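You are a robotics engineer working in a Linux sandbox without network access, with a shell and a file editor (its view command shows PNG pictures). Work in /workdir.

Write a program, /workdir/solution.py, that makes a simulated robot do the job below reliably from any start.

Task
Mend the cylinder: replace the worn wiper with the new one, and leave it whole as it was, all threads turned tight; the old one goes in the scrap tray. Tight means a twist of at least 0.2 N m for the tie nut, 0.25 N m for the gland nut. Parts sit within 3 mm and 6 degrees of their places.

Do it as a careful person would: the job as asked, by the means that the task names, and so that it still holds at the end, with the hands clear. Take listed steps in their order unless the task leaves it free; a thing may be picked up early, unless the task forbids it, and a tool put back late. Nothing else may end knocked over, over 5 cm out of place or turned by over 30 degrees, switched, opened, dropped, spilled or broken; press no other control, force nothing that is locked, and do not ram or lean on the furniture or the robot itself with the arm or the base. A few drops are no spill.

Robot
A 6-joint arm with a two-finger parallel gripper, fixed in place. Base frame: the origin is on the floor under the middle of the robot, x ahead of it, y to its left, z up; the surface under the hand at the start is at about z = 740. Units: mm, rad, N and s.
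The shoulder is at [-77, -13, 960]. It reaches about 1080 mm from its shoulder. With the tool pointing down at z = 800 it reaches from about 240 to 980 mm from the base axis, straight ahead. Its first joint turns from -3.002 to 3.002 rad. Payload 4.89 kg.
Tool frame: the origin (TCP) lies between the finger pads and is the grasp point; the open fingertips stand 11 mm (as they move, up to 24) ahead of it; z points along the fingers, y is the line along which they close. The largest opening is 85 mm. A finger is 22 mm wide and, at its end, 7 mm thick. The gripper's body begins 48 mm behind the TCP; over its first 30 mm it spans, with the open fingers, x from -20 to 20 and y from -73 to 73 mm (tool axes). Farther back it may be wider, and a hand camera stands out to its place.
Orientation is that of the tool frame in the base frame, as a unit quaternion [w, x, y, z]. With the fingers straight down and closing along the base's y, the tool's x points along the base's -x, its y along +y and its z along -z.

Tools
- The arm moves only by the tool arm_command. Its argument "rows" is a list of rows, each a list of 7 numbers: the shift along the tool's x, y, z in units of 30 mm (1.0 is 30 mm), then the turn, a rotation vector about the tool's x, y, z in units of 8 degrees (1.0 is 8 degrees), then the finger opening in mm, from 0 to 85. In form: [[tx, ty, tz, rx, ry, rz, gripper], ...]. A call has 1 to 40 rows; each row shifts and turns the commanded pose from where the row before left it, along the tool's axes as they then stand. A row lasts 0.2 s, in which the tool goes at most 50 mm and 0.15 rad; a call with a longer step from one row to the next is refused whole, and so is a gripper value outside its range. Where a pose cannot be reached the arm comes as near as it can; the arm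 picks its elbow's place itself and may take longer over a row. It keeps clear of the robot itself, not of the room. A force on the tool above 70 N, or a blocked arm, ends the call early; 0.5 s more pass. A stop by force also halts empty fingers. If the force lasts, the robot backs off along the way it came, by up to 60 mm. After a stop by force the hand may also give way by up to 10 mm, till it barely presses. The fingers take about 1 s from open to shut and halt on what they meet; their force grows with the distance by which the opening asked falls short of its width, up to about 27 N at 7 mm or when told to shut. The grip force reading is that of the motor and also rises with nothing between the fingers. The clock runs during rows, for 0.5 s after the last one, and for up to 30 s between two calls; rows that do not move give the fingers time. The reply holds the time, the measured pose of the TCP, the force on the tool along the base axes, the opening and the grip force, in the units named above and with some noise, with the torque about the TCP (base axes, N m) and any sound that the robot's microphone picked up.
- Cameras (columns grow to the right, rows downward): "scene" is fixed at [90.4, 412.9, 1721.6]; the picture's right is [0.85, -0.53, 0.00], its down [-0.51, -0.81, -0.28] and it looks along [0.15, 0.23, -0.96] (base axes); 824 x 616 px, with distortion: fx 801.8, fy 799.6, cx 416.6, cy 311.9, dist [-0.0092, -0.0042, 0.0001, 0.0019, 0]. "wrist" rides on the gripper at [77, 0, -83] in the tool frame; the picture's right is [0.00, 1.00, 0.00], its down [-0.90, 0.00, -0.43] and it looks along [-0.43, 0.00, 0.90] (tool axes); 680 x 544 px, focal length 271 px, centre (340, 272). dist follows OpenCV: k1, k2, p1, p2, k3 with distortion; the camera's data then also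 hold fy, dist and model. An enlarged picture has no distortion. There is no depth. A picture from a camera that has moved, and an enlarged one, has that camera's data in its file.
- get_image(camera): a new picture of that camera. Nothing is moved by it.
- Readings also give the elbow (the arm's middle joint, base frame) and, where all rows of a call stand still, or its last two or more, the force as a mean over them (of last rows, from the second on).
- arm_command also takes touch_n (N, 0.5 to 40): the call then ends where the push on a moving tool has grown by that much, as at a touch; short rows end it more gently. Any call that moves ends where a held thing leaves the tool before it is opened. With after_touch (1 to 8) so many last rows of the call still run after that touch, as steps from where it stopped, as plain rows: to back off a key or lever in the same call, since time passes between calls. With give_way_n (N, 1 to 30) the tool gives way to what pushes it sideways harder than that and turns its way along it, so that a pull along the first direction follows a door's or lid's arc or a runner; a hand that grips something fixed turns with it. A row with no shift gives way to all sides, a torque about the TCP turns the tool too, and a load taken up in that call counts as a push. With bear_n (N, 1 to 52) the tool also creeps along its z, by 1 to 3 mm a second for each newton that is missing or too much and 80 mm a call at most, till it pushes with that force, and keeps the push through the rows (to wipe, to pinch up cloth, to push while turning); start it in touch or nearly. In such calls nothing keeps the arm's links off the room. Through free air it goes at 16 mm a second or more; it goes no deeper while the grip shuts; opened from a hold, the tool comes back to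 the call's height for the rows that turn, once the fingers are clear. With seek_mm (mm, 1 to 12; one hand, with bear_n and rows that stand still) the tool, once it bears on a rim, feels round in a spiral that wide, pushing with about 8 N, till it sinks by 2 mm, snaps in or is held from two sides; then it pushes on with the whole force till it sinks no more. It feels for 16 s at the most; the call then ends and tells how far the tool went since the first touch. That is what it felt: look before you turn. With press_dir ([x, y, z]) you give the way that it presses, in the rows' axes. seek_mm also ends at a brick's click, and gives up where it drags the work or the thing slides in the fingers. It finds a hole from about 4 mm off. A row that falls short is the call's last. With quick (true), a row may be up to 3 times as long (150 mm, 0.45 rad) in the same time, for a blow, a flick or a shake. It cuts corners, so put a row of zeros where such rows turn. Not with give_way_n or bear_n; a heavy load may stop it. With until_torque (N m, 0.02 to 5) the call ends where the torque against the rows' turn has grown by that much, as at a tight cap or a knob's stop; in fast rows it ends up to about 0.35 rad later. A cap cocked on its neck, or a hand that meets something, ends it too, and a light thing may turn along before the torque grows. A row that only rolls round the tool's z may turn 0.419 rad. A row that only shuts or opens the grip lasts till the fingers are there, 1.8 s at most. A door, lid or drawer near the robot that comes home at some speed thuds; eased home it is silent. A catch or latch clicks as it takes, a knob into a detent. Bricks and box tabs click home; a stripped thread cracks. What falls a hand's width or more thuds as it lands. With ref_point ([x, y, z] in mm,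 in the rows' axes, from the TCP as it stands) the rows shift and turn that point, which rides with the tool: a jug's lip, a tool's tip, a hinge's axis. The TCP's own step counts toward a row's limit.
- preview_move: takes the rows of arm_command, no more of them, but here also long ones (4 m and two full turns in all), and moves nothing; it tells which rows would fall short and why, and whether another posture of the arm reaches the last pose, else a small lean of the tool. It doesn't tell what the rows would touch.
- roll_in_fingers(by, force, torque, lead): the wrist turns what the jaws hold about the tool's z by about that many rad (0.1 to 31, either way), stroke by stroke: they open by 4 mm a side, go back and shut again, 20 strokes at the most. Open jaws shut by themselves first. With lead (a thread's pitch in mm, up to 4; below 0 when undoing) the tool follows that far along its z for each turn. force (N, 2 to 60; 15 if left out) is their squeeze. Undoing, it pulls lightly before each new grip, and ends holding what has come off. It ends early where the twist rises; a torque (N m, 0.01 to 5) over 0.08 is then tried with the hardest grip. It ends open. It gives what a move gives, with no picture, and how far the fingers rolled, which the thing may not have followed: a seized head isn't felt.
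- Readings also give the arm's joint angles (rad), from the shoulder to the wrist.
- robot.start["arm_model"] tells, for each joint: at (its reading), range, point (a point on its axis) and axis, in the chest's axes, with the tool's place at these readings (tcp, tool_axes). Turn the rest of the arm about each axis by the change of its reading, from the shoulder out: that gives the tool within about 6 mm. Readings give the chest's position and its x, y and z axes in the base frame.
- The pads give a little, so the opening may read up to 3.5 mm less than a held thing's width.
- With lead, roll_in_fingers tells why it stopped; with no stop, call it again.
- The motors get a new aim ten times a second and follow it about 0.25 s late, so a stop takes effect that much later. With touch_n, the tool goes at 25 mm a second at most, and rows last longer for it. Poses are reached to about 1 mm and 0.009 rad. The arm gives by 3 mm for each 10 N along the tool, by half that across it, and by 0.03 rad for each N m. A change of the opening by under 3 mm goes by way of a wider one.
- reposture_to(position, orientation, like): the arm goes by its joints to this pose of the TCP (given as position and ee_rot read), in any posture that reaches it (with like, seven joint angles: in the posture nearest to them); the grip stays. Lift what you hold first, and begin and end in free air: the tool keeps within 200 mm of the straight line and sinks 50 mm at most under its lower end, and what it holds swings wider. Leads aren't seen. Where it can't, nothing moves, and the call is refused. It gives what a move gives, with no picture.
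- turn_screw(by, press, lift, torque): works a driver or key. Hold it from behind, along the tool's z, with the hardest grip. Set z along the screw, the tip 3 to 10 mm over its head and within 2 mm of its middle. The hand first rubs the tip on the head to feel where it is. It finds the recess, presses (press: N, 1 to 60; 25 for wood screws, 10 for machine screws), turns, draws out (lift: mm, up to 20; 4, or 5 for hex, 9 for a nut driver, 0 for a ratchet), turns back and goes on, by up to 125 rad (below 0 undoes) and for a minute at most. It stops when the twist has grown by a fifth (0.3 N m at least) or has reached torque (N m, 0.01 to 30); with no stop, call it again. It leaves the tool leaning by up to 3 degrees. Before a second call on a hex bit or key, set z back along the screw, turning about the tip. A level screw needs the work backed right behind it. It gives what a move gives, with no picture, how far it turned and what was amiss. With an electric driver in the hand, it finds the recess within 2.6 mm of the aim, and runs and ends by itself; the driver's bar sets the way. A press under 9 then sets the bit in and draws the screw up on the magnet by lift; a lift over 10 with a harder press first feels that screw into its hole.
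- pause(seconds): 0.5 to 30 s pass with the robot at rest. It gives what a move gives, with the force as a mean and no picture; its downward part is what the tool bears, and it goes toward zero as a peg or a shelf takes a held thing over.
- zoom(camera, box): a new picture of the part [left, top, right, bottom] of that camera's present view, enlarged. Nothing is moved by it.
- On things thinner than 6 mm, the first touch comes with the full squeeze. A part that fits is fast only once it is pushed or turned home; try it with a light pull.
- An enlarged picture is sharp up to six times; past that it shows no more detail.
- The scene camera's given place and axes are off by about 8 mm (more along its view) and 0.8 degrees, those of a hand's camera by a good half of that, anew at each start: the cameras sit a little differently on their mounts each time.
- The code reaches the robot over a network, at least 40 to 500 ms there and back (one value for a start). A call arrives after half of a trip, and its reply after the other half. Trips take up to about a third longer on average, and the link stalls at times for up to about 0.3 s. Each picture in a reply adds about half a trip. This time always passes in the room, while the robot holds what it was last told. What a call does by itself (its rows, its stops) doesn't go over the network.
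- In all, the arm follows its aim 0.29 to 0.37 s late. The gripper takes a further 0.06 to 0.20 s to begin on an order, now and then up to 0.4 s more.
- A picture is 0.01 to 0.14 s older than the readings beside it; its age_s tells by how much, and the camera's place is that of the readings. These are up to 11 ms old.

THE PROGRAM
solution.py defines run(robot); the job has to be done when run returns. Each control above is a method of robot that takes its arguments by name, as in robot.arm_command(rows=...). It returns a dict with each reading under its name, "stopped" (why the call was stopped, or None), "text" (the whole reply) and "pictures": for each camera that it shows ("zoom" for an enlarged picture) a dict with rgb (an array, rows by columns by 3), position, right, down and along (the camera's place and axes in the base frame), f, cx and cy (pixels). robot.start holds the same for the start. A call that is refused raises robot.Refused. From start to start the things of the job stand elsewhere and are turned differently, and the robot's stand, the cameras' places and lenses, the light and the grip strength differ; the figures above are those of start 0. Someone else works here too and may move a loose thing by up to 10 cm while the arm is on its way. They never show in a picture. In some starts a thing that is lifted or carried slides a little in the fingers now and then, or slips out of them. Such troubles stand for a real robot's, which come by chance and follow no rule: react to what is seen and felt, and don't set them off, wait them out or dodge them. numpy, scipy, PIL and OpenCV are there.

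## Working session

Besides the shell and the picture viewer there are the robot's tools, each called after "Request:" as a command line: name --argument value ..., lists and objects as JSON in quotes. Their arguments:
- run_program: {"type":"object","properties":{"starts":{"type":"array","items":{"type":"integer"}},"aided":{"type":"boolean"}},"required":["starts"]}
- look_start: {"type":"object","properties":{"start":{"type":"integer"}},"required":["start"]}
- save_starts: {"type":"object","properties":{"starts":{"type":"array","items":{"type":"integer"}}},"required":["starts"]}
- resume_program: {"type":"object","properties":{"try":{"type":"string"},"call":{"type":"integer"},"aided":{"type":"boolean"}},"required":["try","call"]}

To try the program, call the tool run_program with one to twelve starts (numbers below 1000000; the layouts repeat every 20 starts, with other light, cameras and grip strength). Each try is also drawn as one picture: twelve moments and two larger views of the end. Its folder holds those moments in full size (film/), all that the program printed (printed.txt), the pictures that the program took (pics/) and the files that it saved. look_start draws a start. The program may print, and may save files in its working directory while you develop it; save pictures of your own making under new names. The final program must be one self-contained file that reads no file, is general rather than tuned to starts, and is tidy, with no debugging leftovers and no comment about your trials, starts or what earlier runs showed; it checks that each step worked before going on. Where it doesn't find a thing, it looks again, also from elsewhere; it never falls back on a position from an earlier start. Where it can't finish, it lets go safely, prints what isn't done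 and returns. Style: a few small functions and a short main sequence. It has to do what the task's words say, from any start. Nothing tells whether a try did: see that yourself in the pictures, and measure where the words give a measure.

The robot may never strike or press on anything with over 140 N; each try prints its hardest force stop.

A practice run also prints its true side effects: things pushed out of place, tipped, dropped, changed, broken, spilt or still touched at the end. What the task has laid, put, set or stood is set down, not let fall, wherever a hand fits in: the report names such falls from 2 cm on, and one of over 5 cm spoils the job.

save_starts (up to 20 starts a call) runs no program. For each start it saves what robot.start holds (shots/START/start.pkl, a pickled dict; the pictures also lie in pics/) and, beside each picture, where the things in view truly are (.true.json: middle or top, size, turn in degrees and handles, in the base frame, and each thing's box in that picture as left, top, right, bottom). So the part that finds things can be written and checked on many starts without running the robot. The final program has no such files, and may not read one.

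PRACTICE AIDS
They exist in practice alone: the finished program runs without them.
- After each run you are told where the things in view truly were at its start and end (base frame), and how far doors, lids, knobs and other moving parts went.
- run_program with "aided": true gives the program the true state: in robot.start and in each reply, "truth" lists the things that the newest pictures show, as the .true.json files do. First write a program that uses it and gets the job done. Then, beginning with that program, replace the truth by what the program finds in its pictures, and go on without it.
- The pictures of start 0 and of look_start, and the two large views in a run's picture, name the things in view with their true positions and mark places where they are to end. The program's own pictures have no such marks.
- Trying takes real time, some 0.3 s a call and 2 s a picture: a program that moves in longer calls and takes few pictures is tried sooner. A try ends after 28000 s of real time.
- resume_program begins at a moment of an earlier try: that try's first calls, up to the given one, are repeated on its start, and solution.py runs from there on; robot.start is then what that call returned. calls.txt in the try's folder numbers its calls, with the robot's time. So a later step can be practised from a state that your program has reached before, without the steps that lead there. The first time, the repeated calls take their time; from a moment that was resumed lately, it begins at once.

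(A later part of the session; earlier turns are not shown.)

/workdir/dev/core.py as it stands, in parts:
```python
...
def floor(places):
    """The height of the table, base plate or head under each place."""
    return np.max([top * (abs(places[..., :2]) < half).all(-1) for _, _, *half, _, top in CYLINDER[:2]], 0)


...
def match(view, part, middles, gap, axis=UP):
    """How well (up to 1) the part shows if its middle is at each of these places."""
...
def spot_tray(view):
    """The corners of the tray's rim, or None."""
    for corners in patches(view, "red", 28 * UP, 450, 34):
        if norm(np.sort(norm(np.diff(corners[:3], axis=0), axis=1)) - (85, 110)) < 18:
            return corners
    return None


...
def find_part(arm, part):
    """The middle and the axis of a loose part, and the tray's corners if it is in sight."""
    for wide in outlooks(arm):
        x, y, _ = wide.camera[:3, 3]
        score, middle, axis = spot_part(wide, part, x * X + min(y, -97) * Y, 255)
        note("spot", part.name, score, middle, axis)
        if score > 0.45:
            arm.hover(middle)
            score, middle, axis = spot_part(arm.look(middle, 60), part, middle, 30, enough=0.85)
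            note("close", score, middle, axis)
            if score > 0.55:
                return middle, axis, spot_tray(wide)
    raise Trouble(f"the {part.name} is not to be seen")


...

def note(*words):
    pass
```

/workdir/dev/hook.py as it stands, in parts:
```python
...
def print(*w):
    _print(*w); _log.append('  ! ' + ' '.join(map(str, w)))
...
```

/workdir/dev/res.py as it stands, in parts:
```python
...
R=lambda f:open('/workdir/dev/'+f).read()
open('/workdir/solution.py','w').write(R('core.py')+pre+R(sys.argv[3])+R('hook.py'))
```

```bash
cd /workdir && sed -n 176,226p runs/027_start64/log.txt | cut -c1-200; echo ------; sed -n 190,240p runs/027_start77/log.txt | cut -c1-200
```

```text
161 307 hover>rise>_s p[  0.4   0.6 215.4] t0.01 z[3 1] F[ 0.1 -0.6 -0.4] M[-0.02, 0.01, 0.02] w28.7/35  
162 310 find_tray>hover>_s p[ -32.  -138.8  214.7] t-0.00 z[2 4] F[-0.7 -0.   0. ] M[0.01, 0.0, 0.01] w28.7/35  
163 311 scrap>find_tray>look p[ -32.1 -138.6  214.7] t-0.00 z[2 4] F[ 0.3 -0.1  0.4] M[-0.01, 0.01, 0.03] w28.7/35  
  T worn wiper [ -32.4 -138.7  194. ] yaw -44.0 tilt 0 z [189. 200.] tool [ 0.2  0.3 20.7]
165 313 scrap>hover>_s p[ -32.4 -137.8  214.7] t0.01 z[-5 -2] F[ 0.8 -0.1  0.1] M[-0.01, -0.01, 0.04] w28.7/35  
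166 315 scrap>lower>_s p[ -31.3 -137.2   85.4] t0.02 z[ 4 -6] F[-0.2 -0.2  0.4] M[0.01, 0.03, -0.03] w33.8/0  ['heard: thud']
  ! DROP worn wiper [ -31. -137.   85.]
167 316 scrap>lower>_s p[ -31.2 -137.5   85.5] t0.02 z[ 3 -3] F[ 0.4 -0.4  0.5] M[0.02, -0.03, -0.02] w0.0/28  
  ! Mishap: the worn wiper left the fingers.
168 318 release>fingers>_s p[ -31.3 -137.4   85.5] t0.02 z[ 3 -3] F[-0.1 -0.1  0.4] M[0.01, 0.01, 0.01] w10.9/0  
169 321 let_go>rise>_s p[ -32.4 -138.2  214.7] t0.02 z[-1  3] F[-1.3  0.1 -0.5] M[-0.01, 0.02, 0.0] w10.9/0  
170 323 find_tray>hover>_s p[ -32.4 -138.2  214.5] t0.01 z[-2  1] F[ 0.2 -0.9  0.1] M[-0.06, -0.02, 0.03] w10.9/0  
171 324 scrap>find_tray>look p[ -32.4 -138.2  214.5] t0.01 z[-2  1] F[ 0.4 -0.1  1. ] M[-0.05, 0.04, -0.01] w10.9/0  
  T worn wiper [ -33.1 -139.4    9. ] yaw -46.0 tilt 0 z [ 4. 15.] 
173 327 on_rod>hover>_s p[ -0.5   1.3 215.5] t-0.00 z[ 4 -6] F[-0.8  0.4 -0.1] M[0.03, -0.01, -0.03] w10.9/0  
174 328 take>on_rod>look p[ -0.4   1.3 215.6] t-0.00 z[ 3 -3] F[-0.4 -0.2 -0.7] M[0.02, 0.03, 0.01] w10.9/0  
  # on rod worn wiper 0.19442467 24.45
176 330 outlooks>hover>_s p[ -0.7 -20.1 324.8] t-0.00 z[-1  3] F[-0.1  0.6  0.6] M[0.04, 0.02, 0.0] w10.9/0  
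177 332 find_part>outlooks>look p[ -0.6 -20.1 324.6] t-0.00 z[-1  3] F[ 0.7 -0.3 -0.4] M[-0.02, -0.05, -0.01] w10.9/0  
  # spot worn wiper 0.9310282 [ -32.85 -139.9     5.5 ] [0. 0. 1.]
179 335 find_part>hover>_s p[ -32.8 -140.6  214.8] t0.00 z[ 2 -1] F[-0.2 -0.1  0.8] M[-0.02, -0.01, 0.01] w10.9/0  
180 337 pick_up>find_part>look p[ -32.7 -140.5  214.8] t0.00 z[ 2 -1] F[-0.7  0.4  0.1] M[-0.04, 0.01, -0.02] w10.9/0  
  # close 0.88933307 [ -32.25 -137.8     5.5 ] [0. 0. 1.]
182 338 reach_for>hover>_s p[ -32.4 -137.5  214.8] t0.05 z[ 2 -1] F[-0.2 -0.8  0.6] M[0.0, 0.02, 0.01] w10.9/0  
183 340 reach_for>fingers>_s p[ -32.4 -137.5  214.9] t0.05 z[ 2 -1] F[-0.4 -1.1  0.1] M[0.04, -0.02, -0.04] w40.0/0  
184 347 pick_up>reach_for>_s p[ -33.3 -137.5   66.9] t0.05 z[ 2 -1] F[0.1 0.6 0. ] M[0.0, 0.0, 0.0] w40.0/0  
185 348 reach_for>settle>_s p[ -31.8 -137.9   65.9] t0.06 z[-4  6] F[-0.4 -0.2 -0.7] M[-0.01, -0.01, 0.01] w40.0/0  
186 350 reach_for>settle>_s p[ -32.  -137.8   65.9] t0.05 z[ 2 -1] F[-0.9 -0.2  0.3] M[0.02, 0.01, -0.03] w40.0/0  
187 353 pick_up>reach_for>_s p[ -32.1 -137.7   26.3] t0.05 z[0 0] F[0.1 0.  2.4] M[0.07, 0.02, 0.01] w40.0/0  
188 354 reach_for>settle>_s p[ -32.1 -137.7   26.2] t0.05 z[0 0] F[ 0.6 -0.1  1.2] M[0.03, 0.04, 0.05] w40.0/0  
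189 356 clasp>fingers>_s p[ -32.1 -137.6   27.6] t0.05 z[0 0] F[-0.4 -1.1  5.7] M[0.0, 0.02, 0.02] w28.5/35  
190 359 pick_up>rise>_s p[ -32.4 -137.3  212.8] t0.05 z[0 0] F[ 0.7  0.1 -0.5] M[0.01, 0.05, 0.0] w28.5/35  
191 361 pick_up>in_hand>look p[ -32.4 -137.3  212.6] t0.05 z[0 0] F[-0.5  0.5  0.3] M[0.0, 0.0, 0.01] w28.5/35  
  T worn wiper [ -32.4 -138.7  195. ] yaw -46.0 tilt 0 z [189. 200.] tool [ 1.4 -0.1 17.6]
  T scrap tray [ -33.1 -138.    14. ] yaw -56.0 tilt 0 z [ 0. 28.] 
  # in hand worn wiper [ 0.88  0.02 19.13] 0.88989276
193 362 find_tray>hover>_s p[ -32.4 -139.   214.8] t0.01 z[0 0] F[ 0.1 -0.9 -1. ] M[0.02, -0.03, 0.01] w28.5/34  
194 364 scrap>find_tray>look p[ -32.4 -139.   214.7] t0.01 z[0 0] F[ 0.1 -0.2 -1.1] M[0.01, -0.04, 0.0] w28.5/35  
  T worn wiper [ -32.3 -140.1  197. ] yaw -43.0 tilt 0 z [191. 202.] tool [ 1.1 -0.  17.7]
196 366 scrap>hover>_s p[ -32.3 -137.4  215.6] t0.01 z[0 0] F[-0.1  0.4  0.1] M[0.01, -0.01, -0.01] w28.5/35  
197 368 scrap>lower>_s p[ -33.6 -138.2   54.7] t0.01 z[0 0] F[ 0.2  0.2 -0.1] M[-0.03, -0.02, 0.04] w28.5/35  
198 372 scrap>lower>_s p[ -33.1 -138.7   27.5] t0.01 z[0 0] F[-0.6  1.1 -0.2] M[0.0, 0.05, 0.02] w28.5/35 stopped in row 16: the force on the tool changed by as much as was asked; the commanded po 
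199 373 release>fingers>_s p[ -33.1 -138.7   27.5] t0.01 z[0 0] F[ 0.6 -0.5  0.1] M[0.01, -0.03, 0.02] w39.7/0  
200 377 hover>rise>_s p[ -33.1 -137.9  214.8] t0.01 z[0 0] F[-0.3  0.6 -0.9] M[0.0, 0.0, 0.0] w39.7/0  
201 378 find_tray>hover>_s p[ -33.1 -138.   214.7] t0.01 z[0 0] F[-0.1 -0.8 -0.4] M[-0.01, 0.0, 0.0] w39.7/0  
202 380 in_tray>find_tray>look p[ -33.1 -138.   214.7] t0.01 z[0 0] F[-0.7 -0.9 -0.2] M[0.01, 0.0, 0.0] w39.7/0  
  T worn wiper [ -33.8 -140.2    9. ] yaw -43.0 tilt 0 z [ 4. 15.] 
  # in tray 0.9245398 [ -32.73 -138.57    5.5 ] [ -32.88 -138.42   28.  ]
204 384 reach_for>hover>_s p[ 39.7 -39.  213.4] t-1.11 z[-3 -9] F[-0.7  0.3 -0.3] M[0.02, -0.04, 0.04] w39.7/0  
205 385 reach_for>fingers>_s p[ 39.7 -39.  213.6] t-1.11 z[-1 -6] F[-0.2  0.2  0.4] M[0.0, -0.04, 0.01] w39.7/0  
206 388 tighten_tie_nut>reach_for>_s p[ 39.2 -39.7 165. ] t-1.12 z[-1  4] F[ 0.1 -0.4  0.1] M[-0.01, -0.03, -0.02] w39.7/0  
------
176 315 hover>rise>_s p[  0.6   0.1 213.7] t0.00 z[ 0 -3] F[-0.4 -0.2 -0.6] M[0.01, 0.03, 0.0] w29.1/28  
177 318 find_tray>hover>_s p[251.8 -39.5 215.8] t0.00 z[3 6] F[-0.5 -0.9  0.4] M[-0.03, -0.01, 0.01] w29.1/28  
178 319 scrap>find_tray>look p[251.7 -39.5 215.9] t0.00 z[3 6] F[-0.7 -0.1 -0.3] M[0.01, 0.01, 0.01] w29.1/27  
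  T worn wiper [252.  -38.7 194.9] yaw 0.0 tilt 1 z [189. 201.] tool [-0.7 -0.2 21. ]
180 323 scrap>hover>_s p[251.4 -39.7 214.8] t-0.68 z[-2  1] F[-0.5  0.8 -0.4] M[0.01, -0.02, 0.02] w29.1/28  
181 324 scrap>lower>_s p[252.7 -40.  117.9] t-0.68 z[-2  1] F[-0.6  0.5  0.2] M[-0.02, -0.01, 0.0] w33.9/0  ['heard: thud']
  ! DROP worn wiper [253. -40. 118.]
182 326 scrap>lower>_s p[252.6 -40.2 117.8] t-0.68 z[-2  1] F[-1.   0.1 -0.2] M[0.03, 0.0, 0.03] w0.2/23  
  ! Mishap: the worn wiper left the fingers.
183 327 release>fingers>_s p[252.6 -40.2 117.8] t-0.68 z[-2  1] F[-0.4 -0.   0.1] M[-0.03, 0.01, 0.0] w10.8/0  
184 330 let_go>rise>_s p[251.8 -40.5 214.6] t-0.68 z[-2  1] F[ 1.5 -0.2 -0.5] M[0.02, 0.0, -0.01] w10.8/0  
185 332 find_tray>hover>_s p[251.6 -39.2 215.1] t-0.00 z[ 3 -3] F[0.2 0.4 0.8] M[-0.02, 0.03, -0.01] w10.8/0  
186 334 scrap>find_tray>look p[251.6 -39.2 215.2] t-0.01 z[ 3 -3] F[ 0.7 -0.1  0. ] M[0.02, 0.02, 0.0] w10.8/0  
  T worn wiper [259.  -34.7   8.9] yaw 41.0 tilt 0 z [ 4. 15.] 
  T scrap tray [252.  -38.7  13.9] yaw -132.0 tilt 0 z [ 0. 28.] 
188 337 on_rod>hover>_s p[  0.6   0.8 215.1] t0.00 z[3 0] F[-0.8 -0.2 -0.9] M[0.01, -0.02, -0.01] w10.8/0  
189 339 take>on_rod>look p[  0.7   0.7 215. ] t0.00 z[3 0] F[-0.1 -0.2  0.2] M[0.01, 0.02, 0.0] w10.8/0  
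  # on rod worn wiper 0.12641634 20.25
191 341 outlooks>hover>_s p[ -0.5 -19.9 325. ] t0.00 z[3 0] F[0.3 0.4 0.1] M[0.0, 0.03, -0.04] w10.8/0  
192 342 find_part>outlooks>look p[ -0.5 -19.8 324.9] t0.00 z[3 0] F[-0.1 -0.2  0.8] M[0.0, 0.03, -0.04] w10.8/0  
  # spot worn wiper 0.647147 [259.2 -35.4  14.5] [0.99 0.13 0.  ]
194 353 find_part>hover>_s p[259.4 -34.3 213.7] t-0.00 z[-3  0] F[-0.4  0.1 -0.7] M[-0.01, -0.03, 0.02] w10.8/0  
195 354 pick_up>find_part>look p[259.2 -34.3 213.8] t-0.00 z[-3  0] F[0.1 0.7 0.5] M[-0.02, -0.02, -0.03] w10.8/0  
  # close 0.9576809 [259.05 -33.75   5.5 ] [0. 0. 1.]
197 357 reach_for>hover>_s p[259.1 -34.1 214.7] t-0.40 z[-3 -1] F[-0.   0.5 -0.4] M[0.0, -0.03, -0.02] w10.8/0  
198 358 reach_for>fingers>_s p[259.1 -34.1 214.7] t-0.40 z[-3 -1] F[-0.1  0.7 -0.6] M[0.02, 0.0, -0.01] w40.0/0  
199 365 pick_up>reach_for>_s p[258.9 -33.4  66.4] t-0.41 z[-3 -1] F[0.6 0.5 0. ] M[0.0, 0.0, 0.01] w40.0/0  
200 366 reach_for>settle>_s p[258.9 -33.5  66.6] t-0.40 z[3 5] F[0.1 0.  0.1] M[-0.02, -0.01, 0.04] w40.0/0  
201 370 pick_up>reach_for>_s p[258.7 -34.4  26.2] t-0.41 z[-1 -2] F[0.1 0.  2.3] M[0.02, 0.0, -0.05] w40.0/0  
202 371 reach_for>settle>_s p[259.2 -33.8  26.3] t-0.41 z[-1 -2] F[-0.8 -1.7  3.4] M[0.06, -0.06, -0.02] w40.0/0  
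203 372 clasp>fingers>_s p[259.4 -33.7  27.4] t-0.40 z[0 0] F[-0.2  0.4  5.3] M[-0.02, -0.01, 0.02] w28.2/28  
204 376 pick_up>rise>_s p[259.5 -33.2 212.6] t-0.40 z[-3 -1] F[0.4 0.4 0.1] M[-0.02, 0.05, -0.03] w28.2/28  
205 377 pick_up>in_hand>look p[259.6 -33.3 212.5] t-0.40 z[-3 -1] F[-0.3 -0.9  0.2] M[-0.01, -0.02, 0.0] w28.2/28  
  T worn wiper [260.  -33.7 193.9] yaw 41.0 tilt 0 z [189. 200.] tool [ 0.5 -0.3 18.6]
  T scrap tray [252.  -37.7  13.9] yaw -133.0 tilt 0 z [ 0. 28.] 
  # in hand worn wiper [-0.42  0.05 19.11] 0.94228417
207 380 find_tray>hover>_s p[251.8 -38.6 215.8] t-0.01 z[0 0] F[ 0.6 -0.9 -0.5] M[0.0, 0.02, 0.01] w28.2/28  
208 381 scrap>find_tray>look p[251.8 -38.6 215.7] t-0.01 z[-1  1] F[-0.7  0.4  0.3] M[0.01, -0.04, 0.0] w28.2/28  
  T worn wiper [252.  -39.7 196.9] yaw 18.0 tilt 0 z [192. 203.] tool [ 1.1 -0.2 18.8]
210 384 scrap>hover>_s p[252.4 -39.1 214.6] t-0.67 z[ 5 -3] F[ 0.3 -0.3 -0.3] M[0.01, 0.0, 0.03] w28.2/28  
211 387 scrap>lower>_s p[252.4 -37.8  55.1] t-0.69 z[-2  1] F[-0.4  0.2  0.2] M[0.02, -0.01, -0.02] w28.2/28  
212 391 scrap>lower>_s p[252.4 -38.1  27.9] t-0.69 z[-2  1] F[ 0.7  0.1 -0.3] M[-0.02, 0.01, 0.01] w28.2/28 stopped in row 16: the force on the tool changed by as much as was asked; the commanded po 
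213 392 release>fingers>_s p[252.4 -38.1  27.9] t-0.69 z[-2  1] F[-0.1 -0.1  0. ] M[0.0, 0.02, 0.03] w39.1/0  
214 396 hover>rise>_s p[251.7 -38.4 214.7] t-0.69 z[ 7 -3] F[-0.3 -0.4  0.3] M[0.03, -0.01, -0.01] w39.1/0  
215 398 find_tray>hover>_s p[252.1 -37.7 215.3] t0.01 z[-1 -1] F[ 0.5  0.9 -0.3] M[0.0, -0.03, -0.02] w39.1/0  
216 400 in_tray>find_tray>look p[252.1 -37.7 215.2] t0.01 z[-1 -1] F[ 0.5 -0.1 -0.8] M[0.01, 0.04, 0.02] w39.1/0  
  T worn wiper [253.  -38.7   8.9] yaw 57.0 tilt 0 z [ 4. 15.] 
  # in tray 0.864028 [253.46 -37.1    5.5 ] [252.56 -38.9   28.  ]
218 404 reach_for>hover>_s p[ 39.1 -40.1 215. ] t-1.11 z[-5  3] F[0.4 0.8 0.3] M[-0.04, -0.01, 0.0] w39.1/0  
219 405 reach_for>fingers>_s p[ 39.1 -40.1 215.1] t-1.11 z[-5  3] F[ 0.2  0.3 -0.2] M[0.02, 0.03, 0.0] w39.1/0  
220 408 tighten_tie_nut>reach_for>_s p[ 39.2 -38.5 164.3] t-1.11 z[ 1 -2] F[-0.4 -1.   0.6] M[-0.02, 0.02, -0.01] w39.1/0  
```

```bash
cd /workdir && cat runs/027_start92/printed.txt; grep -n "#\|DROP\|!\|T gland" runs/027_start92/log.txt | tail -60 | cut -c1-170
```

```text
DROP clamp pad [  1. -90. 230.]
Mishap: the clamp pad left the fingers.
DROP worn wiper [161.  45. 117.]
Mishap: the worn wiper left the fingers.
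Mishap: the hand met something on its way down.
Mishap: the hand met something on its way down.
DROP gland nut [-15. -26. 215.]
Mishap: the gland nut left the fingers.
Mishap: the fingers did not shut on the gland nut.
Mishap: the fingers did not shut on the gland nut.
Mishap: the fingers did not shut on the gland nut.
Mishap: the fingers did not shut on the gland nut.
Mishap: the gland nut is not to be seen.
Mishap: the fingers did not shut on the gland nut.
Mishap: the gland nut is not to be seen.
Not done: screw on the gland nut, fit the clamp pad.
clock 1582.6 calls 629
465:  # spot gland nut 0.8781287 [ -75.21 -130.6    16.  ] [0. 0. 1.]
468:  # close 0.9957349 [ -74.91 -131.95   16.  ] [0. 0. 1.]
480:  T gland nut [ -73.6 -133.1  193.3] yaw 67.0 tilt 1 z [177. 209.] tool [-0.1 -0.4 21.4]
481:  # in hand gland nut [-0.15 -0.08 21.05] 0.9971778
482:  # hole 0.9614444
484:  ! DROP gland nut [-15. -26. 215.]
486:  ! Mishap: the gland nut left the fingers.
490:  T gland nut [2162.2 -548.8 -716.7] yaw -177.0 tilt 90 z [-749. -684.] 
491:  # on rod gland nut 0.23031884 -10.35
494:  # spot gland nut 0.4785218 [-45.15  -5.55 119.5 ] [-0.13  0.99  0.  ]
497:  # close 0.58260036 [-34.35   9.6  119.5 ] [1. 0. 0.]
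509:  ! Mishap: the fingers did not shut on the gland nut.
514:  # on rod gland nut 0.209361 -10.50
517:  # spot gland nut 0.45229638 [-45.15  -5.4  119.5 ] [-0.13  0.99  0.  ]
520:  # close 0.5845122 [-34.5   11.85 119.5 ] [1. 0. 0.]
529:  ! Mishap: the fingers did not shut on the gland nut.
534:  # on rod gland nut 0.24058354 -9.90
537:  # spot gland nut 0.45869723 [-45.15  -5.4  119.5 ] [-0.13  0.99  0.  ]
540:  # close 0.5877693 [-34.8   11.85 119.5 ] [1. 0. 0.]
552:  ! Mishap: the fingers did not shut on the gland nut.
557:  # on rod gland nut 0.22214772 -0.75
560:  # spot gland nut 0.46571246 [-45.3   -5.85 119.5 ] [-0.13  0.99  0.  ]
563:  # close 0.5969605 [-34.65   9.3  119.5 ] [1. 0. 0.]
574:  ! Mishap: the fingers did not shut on the gland nut.
579:  # on rod gland nut 0.23013537 -1.05
582:  # spot gland nut 0.44339165 [-45.75  -5.55 119.5 ] [-0.13  0.99  0.  ]
585:  # spot gland nut 0.52420044 [ -9.  -27.  119.5] [1. 0. 0.]
588:  # close 0.53171605 [-32.1 -27.3 124.6] [0.77 0.32 0.55]
591:  # spot gland nut 0.45661768 [-84.45  14.55  32.5 ] [1. 0. 0.]
594:  # close 0.5273965 [-81.    15.45  32.5 ] [1. 0. 0.]
597:  # spot gland nut 0.4015875 [85.95 30.   32.5 ] [1. 0. 0.]
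600:  # spot gland nut 0.46156707 [ 14.1  33.  119.5] [0. 1. 0.]
603:  # close 0.38154292 [ -1.65  10.8  119.5 ] [-0.92  0.38  0.  ]
606:  # spot gland nut 0.5324094 [ -8.25 -55.8   37.6 ] [0.   0.83 0.55]
609:  # close 0.29537365 [-15.75 -57.3   32.5 ] [0.13 0.99 0.  ]
611:  # miss [-0.4  3.7 -3. ]
613:  # spot gland nut 0.3929737 [-123.45 -462.45   22.5 ] [-0.87  0.5   0.  ]
616:  # spot gland nut 0.52063686 [ 12.15 -54.6   37.6 ] [0.   0.83 0.55]
619:  # close 0.29078734 [ 27.75 -33.9  119.5 ] [-0.26  0.97  0.  ]
620:  ! Mishap: the gland nut is not to be seen.
623:  # on rod gland nut 0.22578198 -10.50
626:  # spot gland nut 0.46948934 [-45.3   -5.55 119.5 ] [-0.13  0.99  0.  ]
629:  # close 0.5660996 [-34.5   9.3 119.5] [1. 0. 0.]
640:  ! Mishap: the fingers did not shut on the gland nut.
645:  # on rod gland nut 0.22987537 -9.75
648:  # spot gland nut 0.44892144 [-45.15  -5.55 119.5 ] [-0.13  0.99  0.  ]
651:  # spot gland nut 0.507659 [ -9.45 -25.65 119.5 ] [1. 0. 0.]
654:  # close 0.4180096 [-37.5 -17.1 119.5] [-0.97  0.26  0.  ]
657:  # spot gland nut 0.43247747 [ 49.19  -8.35 113.  ] [0. 0. 1.]
660:  # spot gland nut 0.3886795 [-14.7 -32.4 119.5] [0.13 0.99 0.  ]
663:  # spot gland nut 0.4680406 [ -2.85  32.7  119.5 ] [0. 1. 0.]
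666:  # close 0.36886272 [ 24.75  22.35 119.5 ] [1. 0. 0.]
669:  # spot gland nut 0.5659495 [-11.25 -56.55  37.6 ] [0.   0.83 0.55]
672:  # close 0.29537448 [-16.35 -57.    32.5 ] [0.13 0.99 0.  ]
674:  # miss [-1.7  4.6 -2.4]
676:  # spot gland nut 0.37151703 [-124.05 -462.15   22.5 ] [-0.87  0.5   0.  ]
679:  # spot gland nut 0.37086925 [  9.9 -33.  119.5] [-0.71  0.71  0.  ]
680:  ! Mishap: the gland nut is not to be seen.
682:  ! Not done: screw on the gland nut, fit the clamp pad.
683:  ! clock 1582.6 calls 629
```

```bash
cd /workdir && cat runs/027_start76/printed.txt; grep -n "#\|DROP\|!\|T clamp" runs/027_start76/log.txt | head -40 | cut -c1-170; cat dev/data.py dev/sheet.py
```

```text
DROP clamp pad [  0. -33. 215.]
Mishap: the clamp pad left the fingers.
DROP clamp pad [ -0.  -0. 215.]
Mishap: the clamp pad left the fingers.
Mishap: the clamp pad is not to be seen.
Mishap: the clamp pad is not to be seen.
Mishap: the clamp pad is not to be seen.
Mishap: the clamp pad is not to be seen.
Mishap: the clamp pad is not to be seen.
Mishap: the clamp pad is not to be seen.
Not done: fit the clamp pad.
clock 1480.6 calls 587
10:  T clamp pad [  9.7  -2.  156. ] yaw -90.0 tilt 0 z [148. 165.] 
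28:  # calibrate 24 0.09 [ 5.84  7.24 -0.38  0.   -1.57  6.31  1.49 -0.01 -0.01  0.01]
29:  # gains [1.01 1.   1.  ]
33:  # on rod clamp pad 0.9470323 0.30
46:  T clamp pad [ -0.9 -90.1 212.4] yaw -90.0 tilt 0 z [204. 220.] tool [ 0.1  0.6 17.7]
47:  # free [   0. -132.    0.] 75.0
55:  T clamp pad [   0.1 -132.1    8.4] yaw -91.0 tilt 0 z [ 0. 17.] 
56:  # on rod gland nut 0.9348473 0.00
90:  # miss [-0.1 -0.1  4. ]
98:  # miss [-0.   0.1  4. ]
109:  # miss [-0.1 -0.   4. ]
122:  # free [ -75. -132.    0.] 60.0
135:  # on rod worn wiper 0.7165218 0.30
157:  # in tray 0.8509002 [259.66 -69.61   5.5 ] [259.06 -70.66  28.  ]
248:  # on rod new wiper 0.0014362894 2.70
251:  # spot new wiper 0.7675013 [103.13  79.55   5.5 ] [0. 0. 1.]
254:  # close 0.94245577 [102.38  78.65   5.5 ] [0. 0. 1.]
267:  # in hand new wiper [-0.15 -0.09 20.05] 0.92437
271:  # in hand new wiper [-0.36 -0.02 20.05] 0.823237
274:  # put on [-0.29  0.32  0.33] [0.3 0.2 0.7]
280:  # on rod new wiper 0.77545834 1.95
283:  # on rod gland nut 0.26431614 -10.65
286:  # spot gland nut 0.85254055 [ -74.05 -131.5    16.  ] [0. 0. 1.]
289:  # close 0.9947617 [ -74.5  -132.25   16.  ] [0. 0. 1.]
305:  # in hand gland nut [-0.27 -0.02 20.6 ] 0.9782495
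306:  # hole 0.95472807
310:  # in hand gland nut [-0.22 -0.12 20.45] 0.9954441
311:  # hole 0.9425342
314:  # put on [0.01 0.29 6.33] [ 0.7 -0.5  0.3]
371:  # on rod gland nut 0.9390073 0.00
374:  # on rod clamp pad 0.1161538 3.00
377:  # spot clamp pad 0.8033653 [   0.21 -132.25    7.6 ] [0. 0. 1.]
380:  # close 0.92117643 [   0.36 -132.25    7.6 ] [0. 0. 1.]
395:  T clamp pad [  -0.9 -133.1  196.4] yaw -91.0 tilt 0 z [188. 204.] tool [ 0.5  0.2 18. ]
396:  # in hand clamp pad [ 0.54 -0.02 18.21] 0.8350031
397:  # hole 0.13049522
399:  ! DROP clamp pad [  0. -33. 215.]
401:  ! Mishap: the clamp pad left the fingers.
405:  T clamp pad [  -0.9 -105.1    8.4] yaw -94.0 tilt 0 z [ 0. 17.] 
406:  # on rod clamp pad 0.11610967 2.40
import pickle,glob,os,sys,numpy as np
from PIL import Image
sys.path.insert(0,'/workdir/dev')
from core import *
np.set_printoptions(precision=2,suppress=True,linewidth=200)
TN={'clamp pad':PAD,'gland nut':GLAND,'worn wiper':WORN,'wiper':NEW}
def pics(d,want=None):
    P=pickle.load(open(d+'/pics.pkl','rb')); F=sorted(f for f in glob.glob(d+'/pics/*.png') if not os.path.basename(f).startswith('000'))
    F=F[1:] if 'start1' in d and '019' in d else F
    for p,f in zip(P,F):
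        if want and not want(p): continue
        p['file']=f; p['view']=View(dict(p['lens'],rgb=np.array(Image.open(f).convert('RGB'))),p['tool']@p['mount'],p.get('gains',1.))
        p['T']={t['name']:dict(t,c=carry(inv(p['frame']),np.array(t['centre'],float))) for t in p['truth'] or [] if 'centre' in t}
        yield p
import sys,glob
from PIL import Image,ImageDraw
out=sys.argv[1]; cols=int(sys.argv[2]); w=int(sys.argv[3]); f=sys.argv[4:]
h=int(w*.8)
W=Image.new('RGB',(cols*w,h*((len(f)+cols-1)//cols)))
for i,n in enumerate(f):
    im=Image.open(n).convert('RGB'); k=min(w/im.width,h/im.height); im=im.resize((int(im.width*k),int(im.height*k)),Image.LANCZOS)
    ImageDraw.Draw(im).text((3,3),n.split('/')[-1],fill=(255,255,0))
    W.paste(im,((i%cols)*w,(i//cols)*h))
W.save(out)
```

```bash
cd /workdir && cat > /tmp/cl.py <<'E'
import glob,re
for f in sorted(glob.glob('runs/02[3-7]*/log.txt')):
    L=open(f).read().split('\n')
    name=None
    for i,l in enumerate(L):
        if l.startswith('  # spot'): name=' '.join(l.split()[2:4]); ws=l.split()[4]
        if l.startswith('  # close'):
            s=float(l.split()[2])
            if s<0.55: continue
            nxt=next((x for x in L[i+1:] if x.startswith('  !') or x.startswith('  # in hand')),'')
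            if s<0.8 or '!' in nxt: print(f.split('/')[1],name,ws[:4],l[9:80],'->',nxt[3:50])
E
python3 /tmp/cl.py
```

```text
023_start27 new wiper 0.85  0.9355692 [ -92.1 -118.1    5.5] [0. 0. 1.] ->  Mishap: the fingers did not shut on the new wi
024_start41 new wiper 0.86  0.9581607 [130.22   1.14   5.5 ] [0. 0. 1.] ->  Mishap: the fingers met something on their way
024_start42 gland nut 0.54  0.6775225 [  89.22 -202.75   22.5 ] [0.92 0.38 0.  ] ->  in hand gland nut [ 1.17  0.07 13.98] 0.838705
024_start44 gland nut 0.71  0.553706 [-37.85 -16.7  113.  ] [0. 0. 1.] ->  Mishap: the fingers did not shut on the gland 
024_start44 gland nut 0.50  0.63992834 [ -39.15 -130.52   22.5 ] [0. 1. 0.] ->  Mishap: the fingers did not shut on the gland 
024_start44 gland nut 0.50  0.61564755 [ -39.34 -130.15   22.5 ] [0.13 0.99 0.  ] ->  Mishap: the fingers did not shut on the gland 
024_start44 gland nut 0.57  0.5583028 [ -58.78 -122.14   22.5 ] [-0.97  0.26  0.  ] ->  Mishap: stopped in row 2: the force on the too
024_start44 gland nut 0.50  0.5611382 [ -44.2  -129.06   22.5 ] [0.13 0.99 0.  ] ->  Mishap: the fingers did not shut on the gland 
024_start47 gland nut 0.81  0.9937194 [-178.12 -139.75   16.  ] [0. 0. 1.] ->  Mishap: the gland nut left the fingers.
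024_start52 gland nut 0.65  0.74340886 [-157.26 -152.56   22.5 ] [1. 0. 0.] ->  in hand gland nut [ 1.56  0.01 15.05] 0.841034
025_start45 clamp pad 0.74  0.782365 [-302.25    7.8    15.  ] [0.26 0.97 0.  ] ->  in hand clamp pad [-2.17  0.07 18.67] 0.483864
025_start48 new wiper 0.86  0.9136022 [  58.63 -113.05    5.5 ] [0. 0. 1.] ->  Mishap: the hand met something on its way down
025_start48 new wiper 0.85  0.926979 [  58.25 -113.08    5.5 ] [0. 0. 1.] ->  Mishap: the hand met something on its way down
025_start50 gland nut 0.52  0.69911003 [-79.5  -80.85  22.5 ] [0.26 0.97 0.  ] ->  in hand gland nut [-2.07  0.09 16.88] 0.658299
025_start50 gland nut 0.74  0.6044244 [  74.4 -159.3   27.6] [-0.77  0.32  0.55] ->  Mishap: the fingers did not shut on the gland 
025_start50 gland nut 0.93  0.5661242 [  73.2 -154.5   22.5] [0.38 0.92 0.  ] ->  in hand gland nut [-12.72   0.12  22.62] 0.528
025_start50 gland nut 0.57  0.5757352 [ 153.   -153.3    23.21] [-0.37  0.    0.93] ->  Mishap: the hand met something on its way down
025_start53 gland nut 0.99  0.9993491 [-24.9  -43.2  120.21] [ 0.34 -0.14  0.93] ->  Mishap: the hand met something on its way down
025_start53 gland nut 0.98  0.9984208 [-24.75 -43.2  120.21] [ 0.34 -0.14  0.93] ->  Mishap: the hand met something on its way down
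025_start53 gland nut 0.98  0.9985082 [-24.75 -42.9  120.21] [ 0.34 -0.14  0.93] ->  Mishap: the hand met something on its way down
025_start53 gland nut 0.99  0.9975398 [-24.6  -43.05 120.21] [ 0.34 -0.14  0.93] ->  Mishap: the hand met something on its way down
025_start53 gland nut 0.98  0.99771017 [-24.75 -42.9  120.21] [ 0.34 -0.14  0.93] ->  Mishap: the hand met something on its way down
025_start56 clamp pad 0.80  0.9097266 [-176.02 -143.67    7.6 ] [0. 0. 1.] ->  Mishap: the fingers did not shut on the clamp 
025_start56 clamp pad 0.77  0.7053054 [-161.55 -143.4    15.  ] [1. 0. 0.] ->  in hand clamp pad [-0.71  0.02 18.23] 0.931989
025_start56 clamp pad 0.78  0.8872021 [-397.5   61.8   15. ] [-0.26  0.97  0.  ] ->  Mishap: the hand met something on its way down
025_start56 clamp pad 0.78  0.91967016 [-397.2    61.65   16.7 ] [-0.32  0.77  0.55] ->  Mishap: the hand met something on its way down
025_start58 clamp pad 0.83  0.91321754 [  -0.17 -130.49    7.6 ] [0. 0. 1.] ->  Mishap: the clamp pad left the fingers.
026_start40 gland nut 0.86  0.9930227 [-163.03 -130.9    16.  ] [0. 0. 1.] ->  Mishap: the fingers did not shut on the gland 
026_start43 worn wiper 0.79  0.9461008 [  22.22 -110.82    5.5 ] [0. 0. 1.] ->  Mishap: the hand met something on its way down
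026_start43 worn wiper 0.79  0.9814856 [  22.35 -110.75    5.5 ] [0. 0. 1.] ->  Mishap: the hand met something on its way down
026_start64 new wiper 0.85  0.95830894 [-10.93  44.45 102.5 ] [0. 0. 1.] ->  Mishap: the hand met something on its way down
026_start64 new wiper 0.87  0.96211296 [-10.94  44.75 102.5 ] [0. 0. 1.] ->  Mishap: the hand met something on its way down
026_start64 new wiper 0.87  0.96207315 [-10.72  44.45 102.5 ] [0. 0. 1.] ->  Mishap: the hand met something on its way down
026_start64 new wiper 0.86  0.96170527 [-10.93  44.45 102.5 ] [0. 0. 1.] ->  Mishap: the hand met something on its way down
026_start64 new wiper 0.87  0.9621355 [-11.17  44.9  102.5 ] [0. 0. 1.] ->  Mishap: the hand met something on its way down
026_start64 new wiper 0.86  0.9617532 [-11.14  44.45 102.5 ] [0. 0. 1.] ->  Mishap: the hand met something on its way down
026_start64 new wiper 0.85  0.9616389 [-11.08  44.3  102.5 ] [0. 0. 1.] ->  Mishap: the hand met something on its way down
026_start73 worn wiper 0.64  0.75938624 [242.1    9.45  14.5 ] [1. 0. 0.] ->  Mishap: the hand met something on its way down
026_start73 worn wiper 0.48  0.7291589 [242.4   9.6  14.5] [1. 0. 0.] ->  Mishap: the hand met something on its way down
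026_start73 worn wiper 0.65  0.76937056 [242.1    9.45  14.5 ] [1. 0. 0.] ->  Mishap: the hand met something on its way down
026_start73 worn wiper 0.63  0.7649252 [242.1   9.6  14.5] [1. 0. 0.] ->  Mishap: the fingers did not shut on the new wi
026_start73 new wiper 0.86  0.96152645 [-146.14    6.81    5.5 ] [0. 0. 1.] ->  Mishap: the fingers did not shut on the new wi
026_start73 gland nut 0.94  0.99494284 [ -74.73 -131.46   16.  ] [0. 0. 1.] ->  Mishap: the gland nut left the fingers.
026_start76 worn wiper 0.85  0.984818 [ 29.85   7.05 111.5 ] [-0.92  0.38  0.  ] ->  Mishap: the hand met something on its way down
026_start76 worn wiper 0.83  0.98523474 [ 30.     6.75 111.5 ] [-0.92  0.38  0.  ] ->  Mishap: the hand met something on its way down
026_start76 worn wiper 0.87  0.98477036 [ 30.     7.05 111.5 ] [-0.92  0.38  0.  ] ->  Mishap: the hand met something on its way down
026_start76 worn wiper 0.87  0.98475057 [ 30.     7.05 111.5 ] [-0.92  0.38  0.  ] ->  Mishap: the hand met something on its way down
026_start76 worn wiper 0.86  0.9853635 [ 30.15   7.2  111.5 ] [-0.92  0.38  0.  ] ->  Mishap: the hand met something on its way down
026_start76 worn wiper 0.87  0.98519915 [ 30.15   7.05 111.5 ] [-0.92  0.38  0.  ] ->  Mishap: the hand met something on its way down
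026_start76 worn wiper 0.83  0.9818124 [ 30.3    7.05 111.5 ] [-0.92  0.38  0.  ] ->  Mishap: the hand met something on its way down
026_start77 gland nut 0.85  0.9925756 [ -98.1  -134.65   16.  ] [0. 0. 1.] ->  Mishap: the fingers did not shut on the gland 
027_start81 clamp pad 0.83  0.92404777 [  -0.03 -130.9     7.6 ] [0. 0. 1.] ->  Mishap: the fingers did not shut on the clamp 
027_start81 clamp pad 0.84  0.9511215 [-76.01 -86.5    7.6 ] [0. 0. 1.] ->  Mishap: the clamp pad left the fingers.
027_start92 worn wiper 0.85  0.95792675 [160.35  45.45   5.5 ] [0. 0. 1.] ->  Mishap: the hand met something on its way down
027_start92 worn wiper 0.73  0.9733078 [172.49  73.85   5.5 ] [0. 0. 1.] ->  Mishap: the hand met something on its way down
027_start92 gland nut 0.47  0.58260036 [-34.35   9.6  119.5 ] [1. 0. 0.] ->  Mishap: the fingers did not shut on the gland 
027_start92 gland nut 0.45  0.5845122 [-34.5   11.85 119.5 ] [1. 0. 0.] ->  Mishap: the fingers did not shut on the gland 
027_start92 gland nut 0.45  0.5877693 [-34.8   11.85 119.5 ] [1. 0. 0.] ->  Mishap: the fingers did not shut on the gland 
027_start92 gland nut 0.46  0.5969605 [-34.65   9.3  119.5 ] [1. 0. 0.] ->  Mishap: the fingers did not shut on the gland 
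027_start92 gland nut 0.46  0.5660996 [-34.5   9.3 119.5] [1. 0. 0.] ->  Mishap: the fingers did not shut on the gland 
```

```bash
cd /workdir && python3 - <<'E'
s=open('dev/core.py').read()
old="            if score > 0.55:\n                return middle, axis, spot_tray(wide)"
new="            if score > (0.75 if floor(middle) > 50 else 0.55):   # on the head, the neck looks like a nut\n                return middle, axis, spot_tray(wide)"
assert old in s
open('dev/core.py','w').write(s.replace(old,new))
E
cat > dev/clean.py <<'E'
import re,ast,sys
s=open('/workdir/dev/core.py').read()
s=s[:s.index('\n\ndef note(')]
s=''.join(l for l in s.splitlines(True) if not re.match(r'\s*note\(',l))
open('/workdir/solution.py','w').write(s.rstrip('\n')+'\n')
t=ast.parse(s)
names={n.id for n in ast.walk(t) if isinstance(n,ast.Name) and isinstance(n.ctx,ast.Load)}|{n.attr for n in ast.walk(t) if isinstance(n,ast.Attribute)}
for n in ast.walk(t):
    if isinstance(n,(ast.FunctionDef,ast.ClassDef)) and n.name not in names: print('unused def',n.name)
    if isinstance(n,ast.alias) and (n.asname or n.name) not in names: print('unused import',n.name)
    if isinstance(n,ast.FunctionDef):
        st={x.id for x in ast.walk(n) if isinstance(x,ast.Name) and isinstance(x.ctx,ast.Store)}|{a.arg for a in n.args.args}
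        ld={x.id for x in ast.walk(n) if isinstance(x,ast.Name) and isinstance(x.ctx,ast.Load)}
        if st-ld-{'_'}: print('unused in',n.name,st-ld-{'_'})
print('lines',s.count('\n'),'longest',max(map(len,s.split('\n'))), 'note' in re.sub('Notes','',s))
E
python3 dev/clean.py; python3 -c "import runpy; runpy.run_path('solution.py')"; tail -25 solution.py
```

```text
unused def run
unused def __init__
unused def __init__
lines 694 longest 118 False
        try:
            let_go(arm)
            step(arm, *what)
            return True
        except (Trouble, arm.robot.Refused) as trouble:
            print(f"Mishap: {trouble}.")
    return False


def run(robot):
    arm = Arm(robot)
    steps = [("find the cylinder", measure_cylinder),
             ("take off the clamp pad", remove, PAD),
             ("take off the gland nut", remove, GLAND),
             ("put the worn wiper in the scrap tray", scrap),
             *[(f"tighten tie nut {number}", tighten_tie_nut, spot) for number, spot in enumerate(TIE_SPOTS, 1)],
             ("fit the new wiper", fit, NEW),
             ("screw on the gland nut", fit, GLAND),
             ("fit the clamp pad", fit, PAD)]
    while steps and persist(arm, *steps[0][1:]):
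        steps.pop(0)
    with suppress(Trouble, robot.Refused):
        let_go(arm)
        arm.hover(-60 * Y, height=300)
    print("Not done: " + ", ".join(step[0] for step in steps) + "." if steps else "The cylinder is mended.")
```

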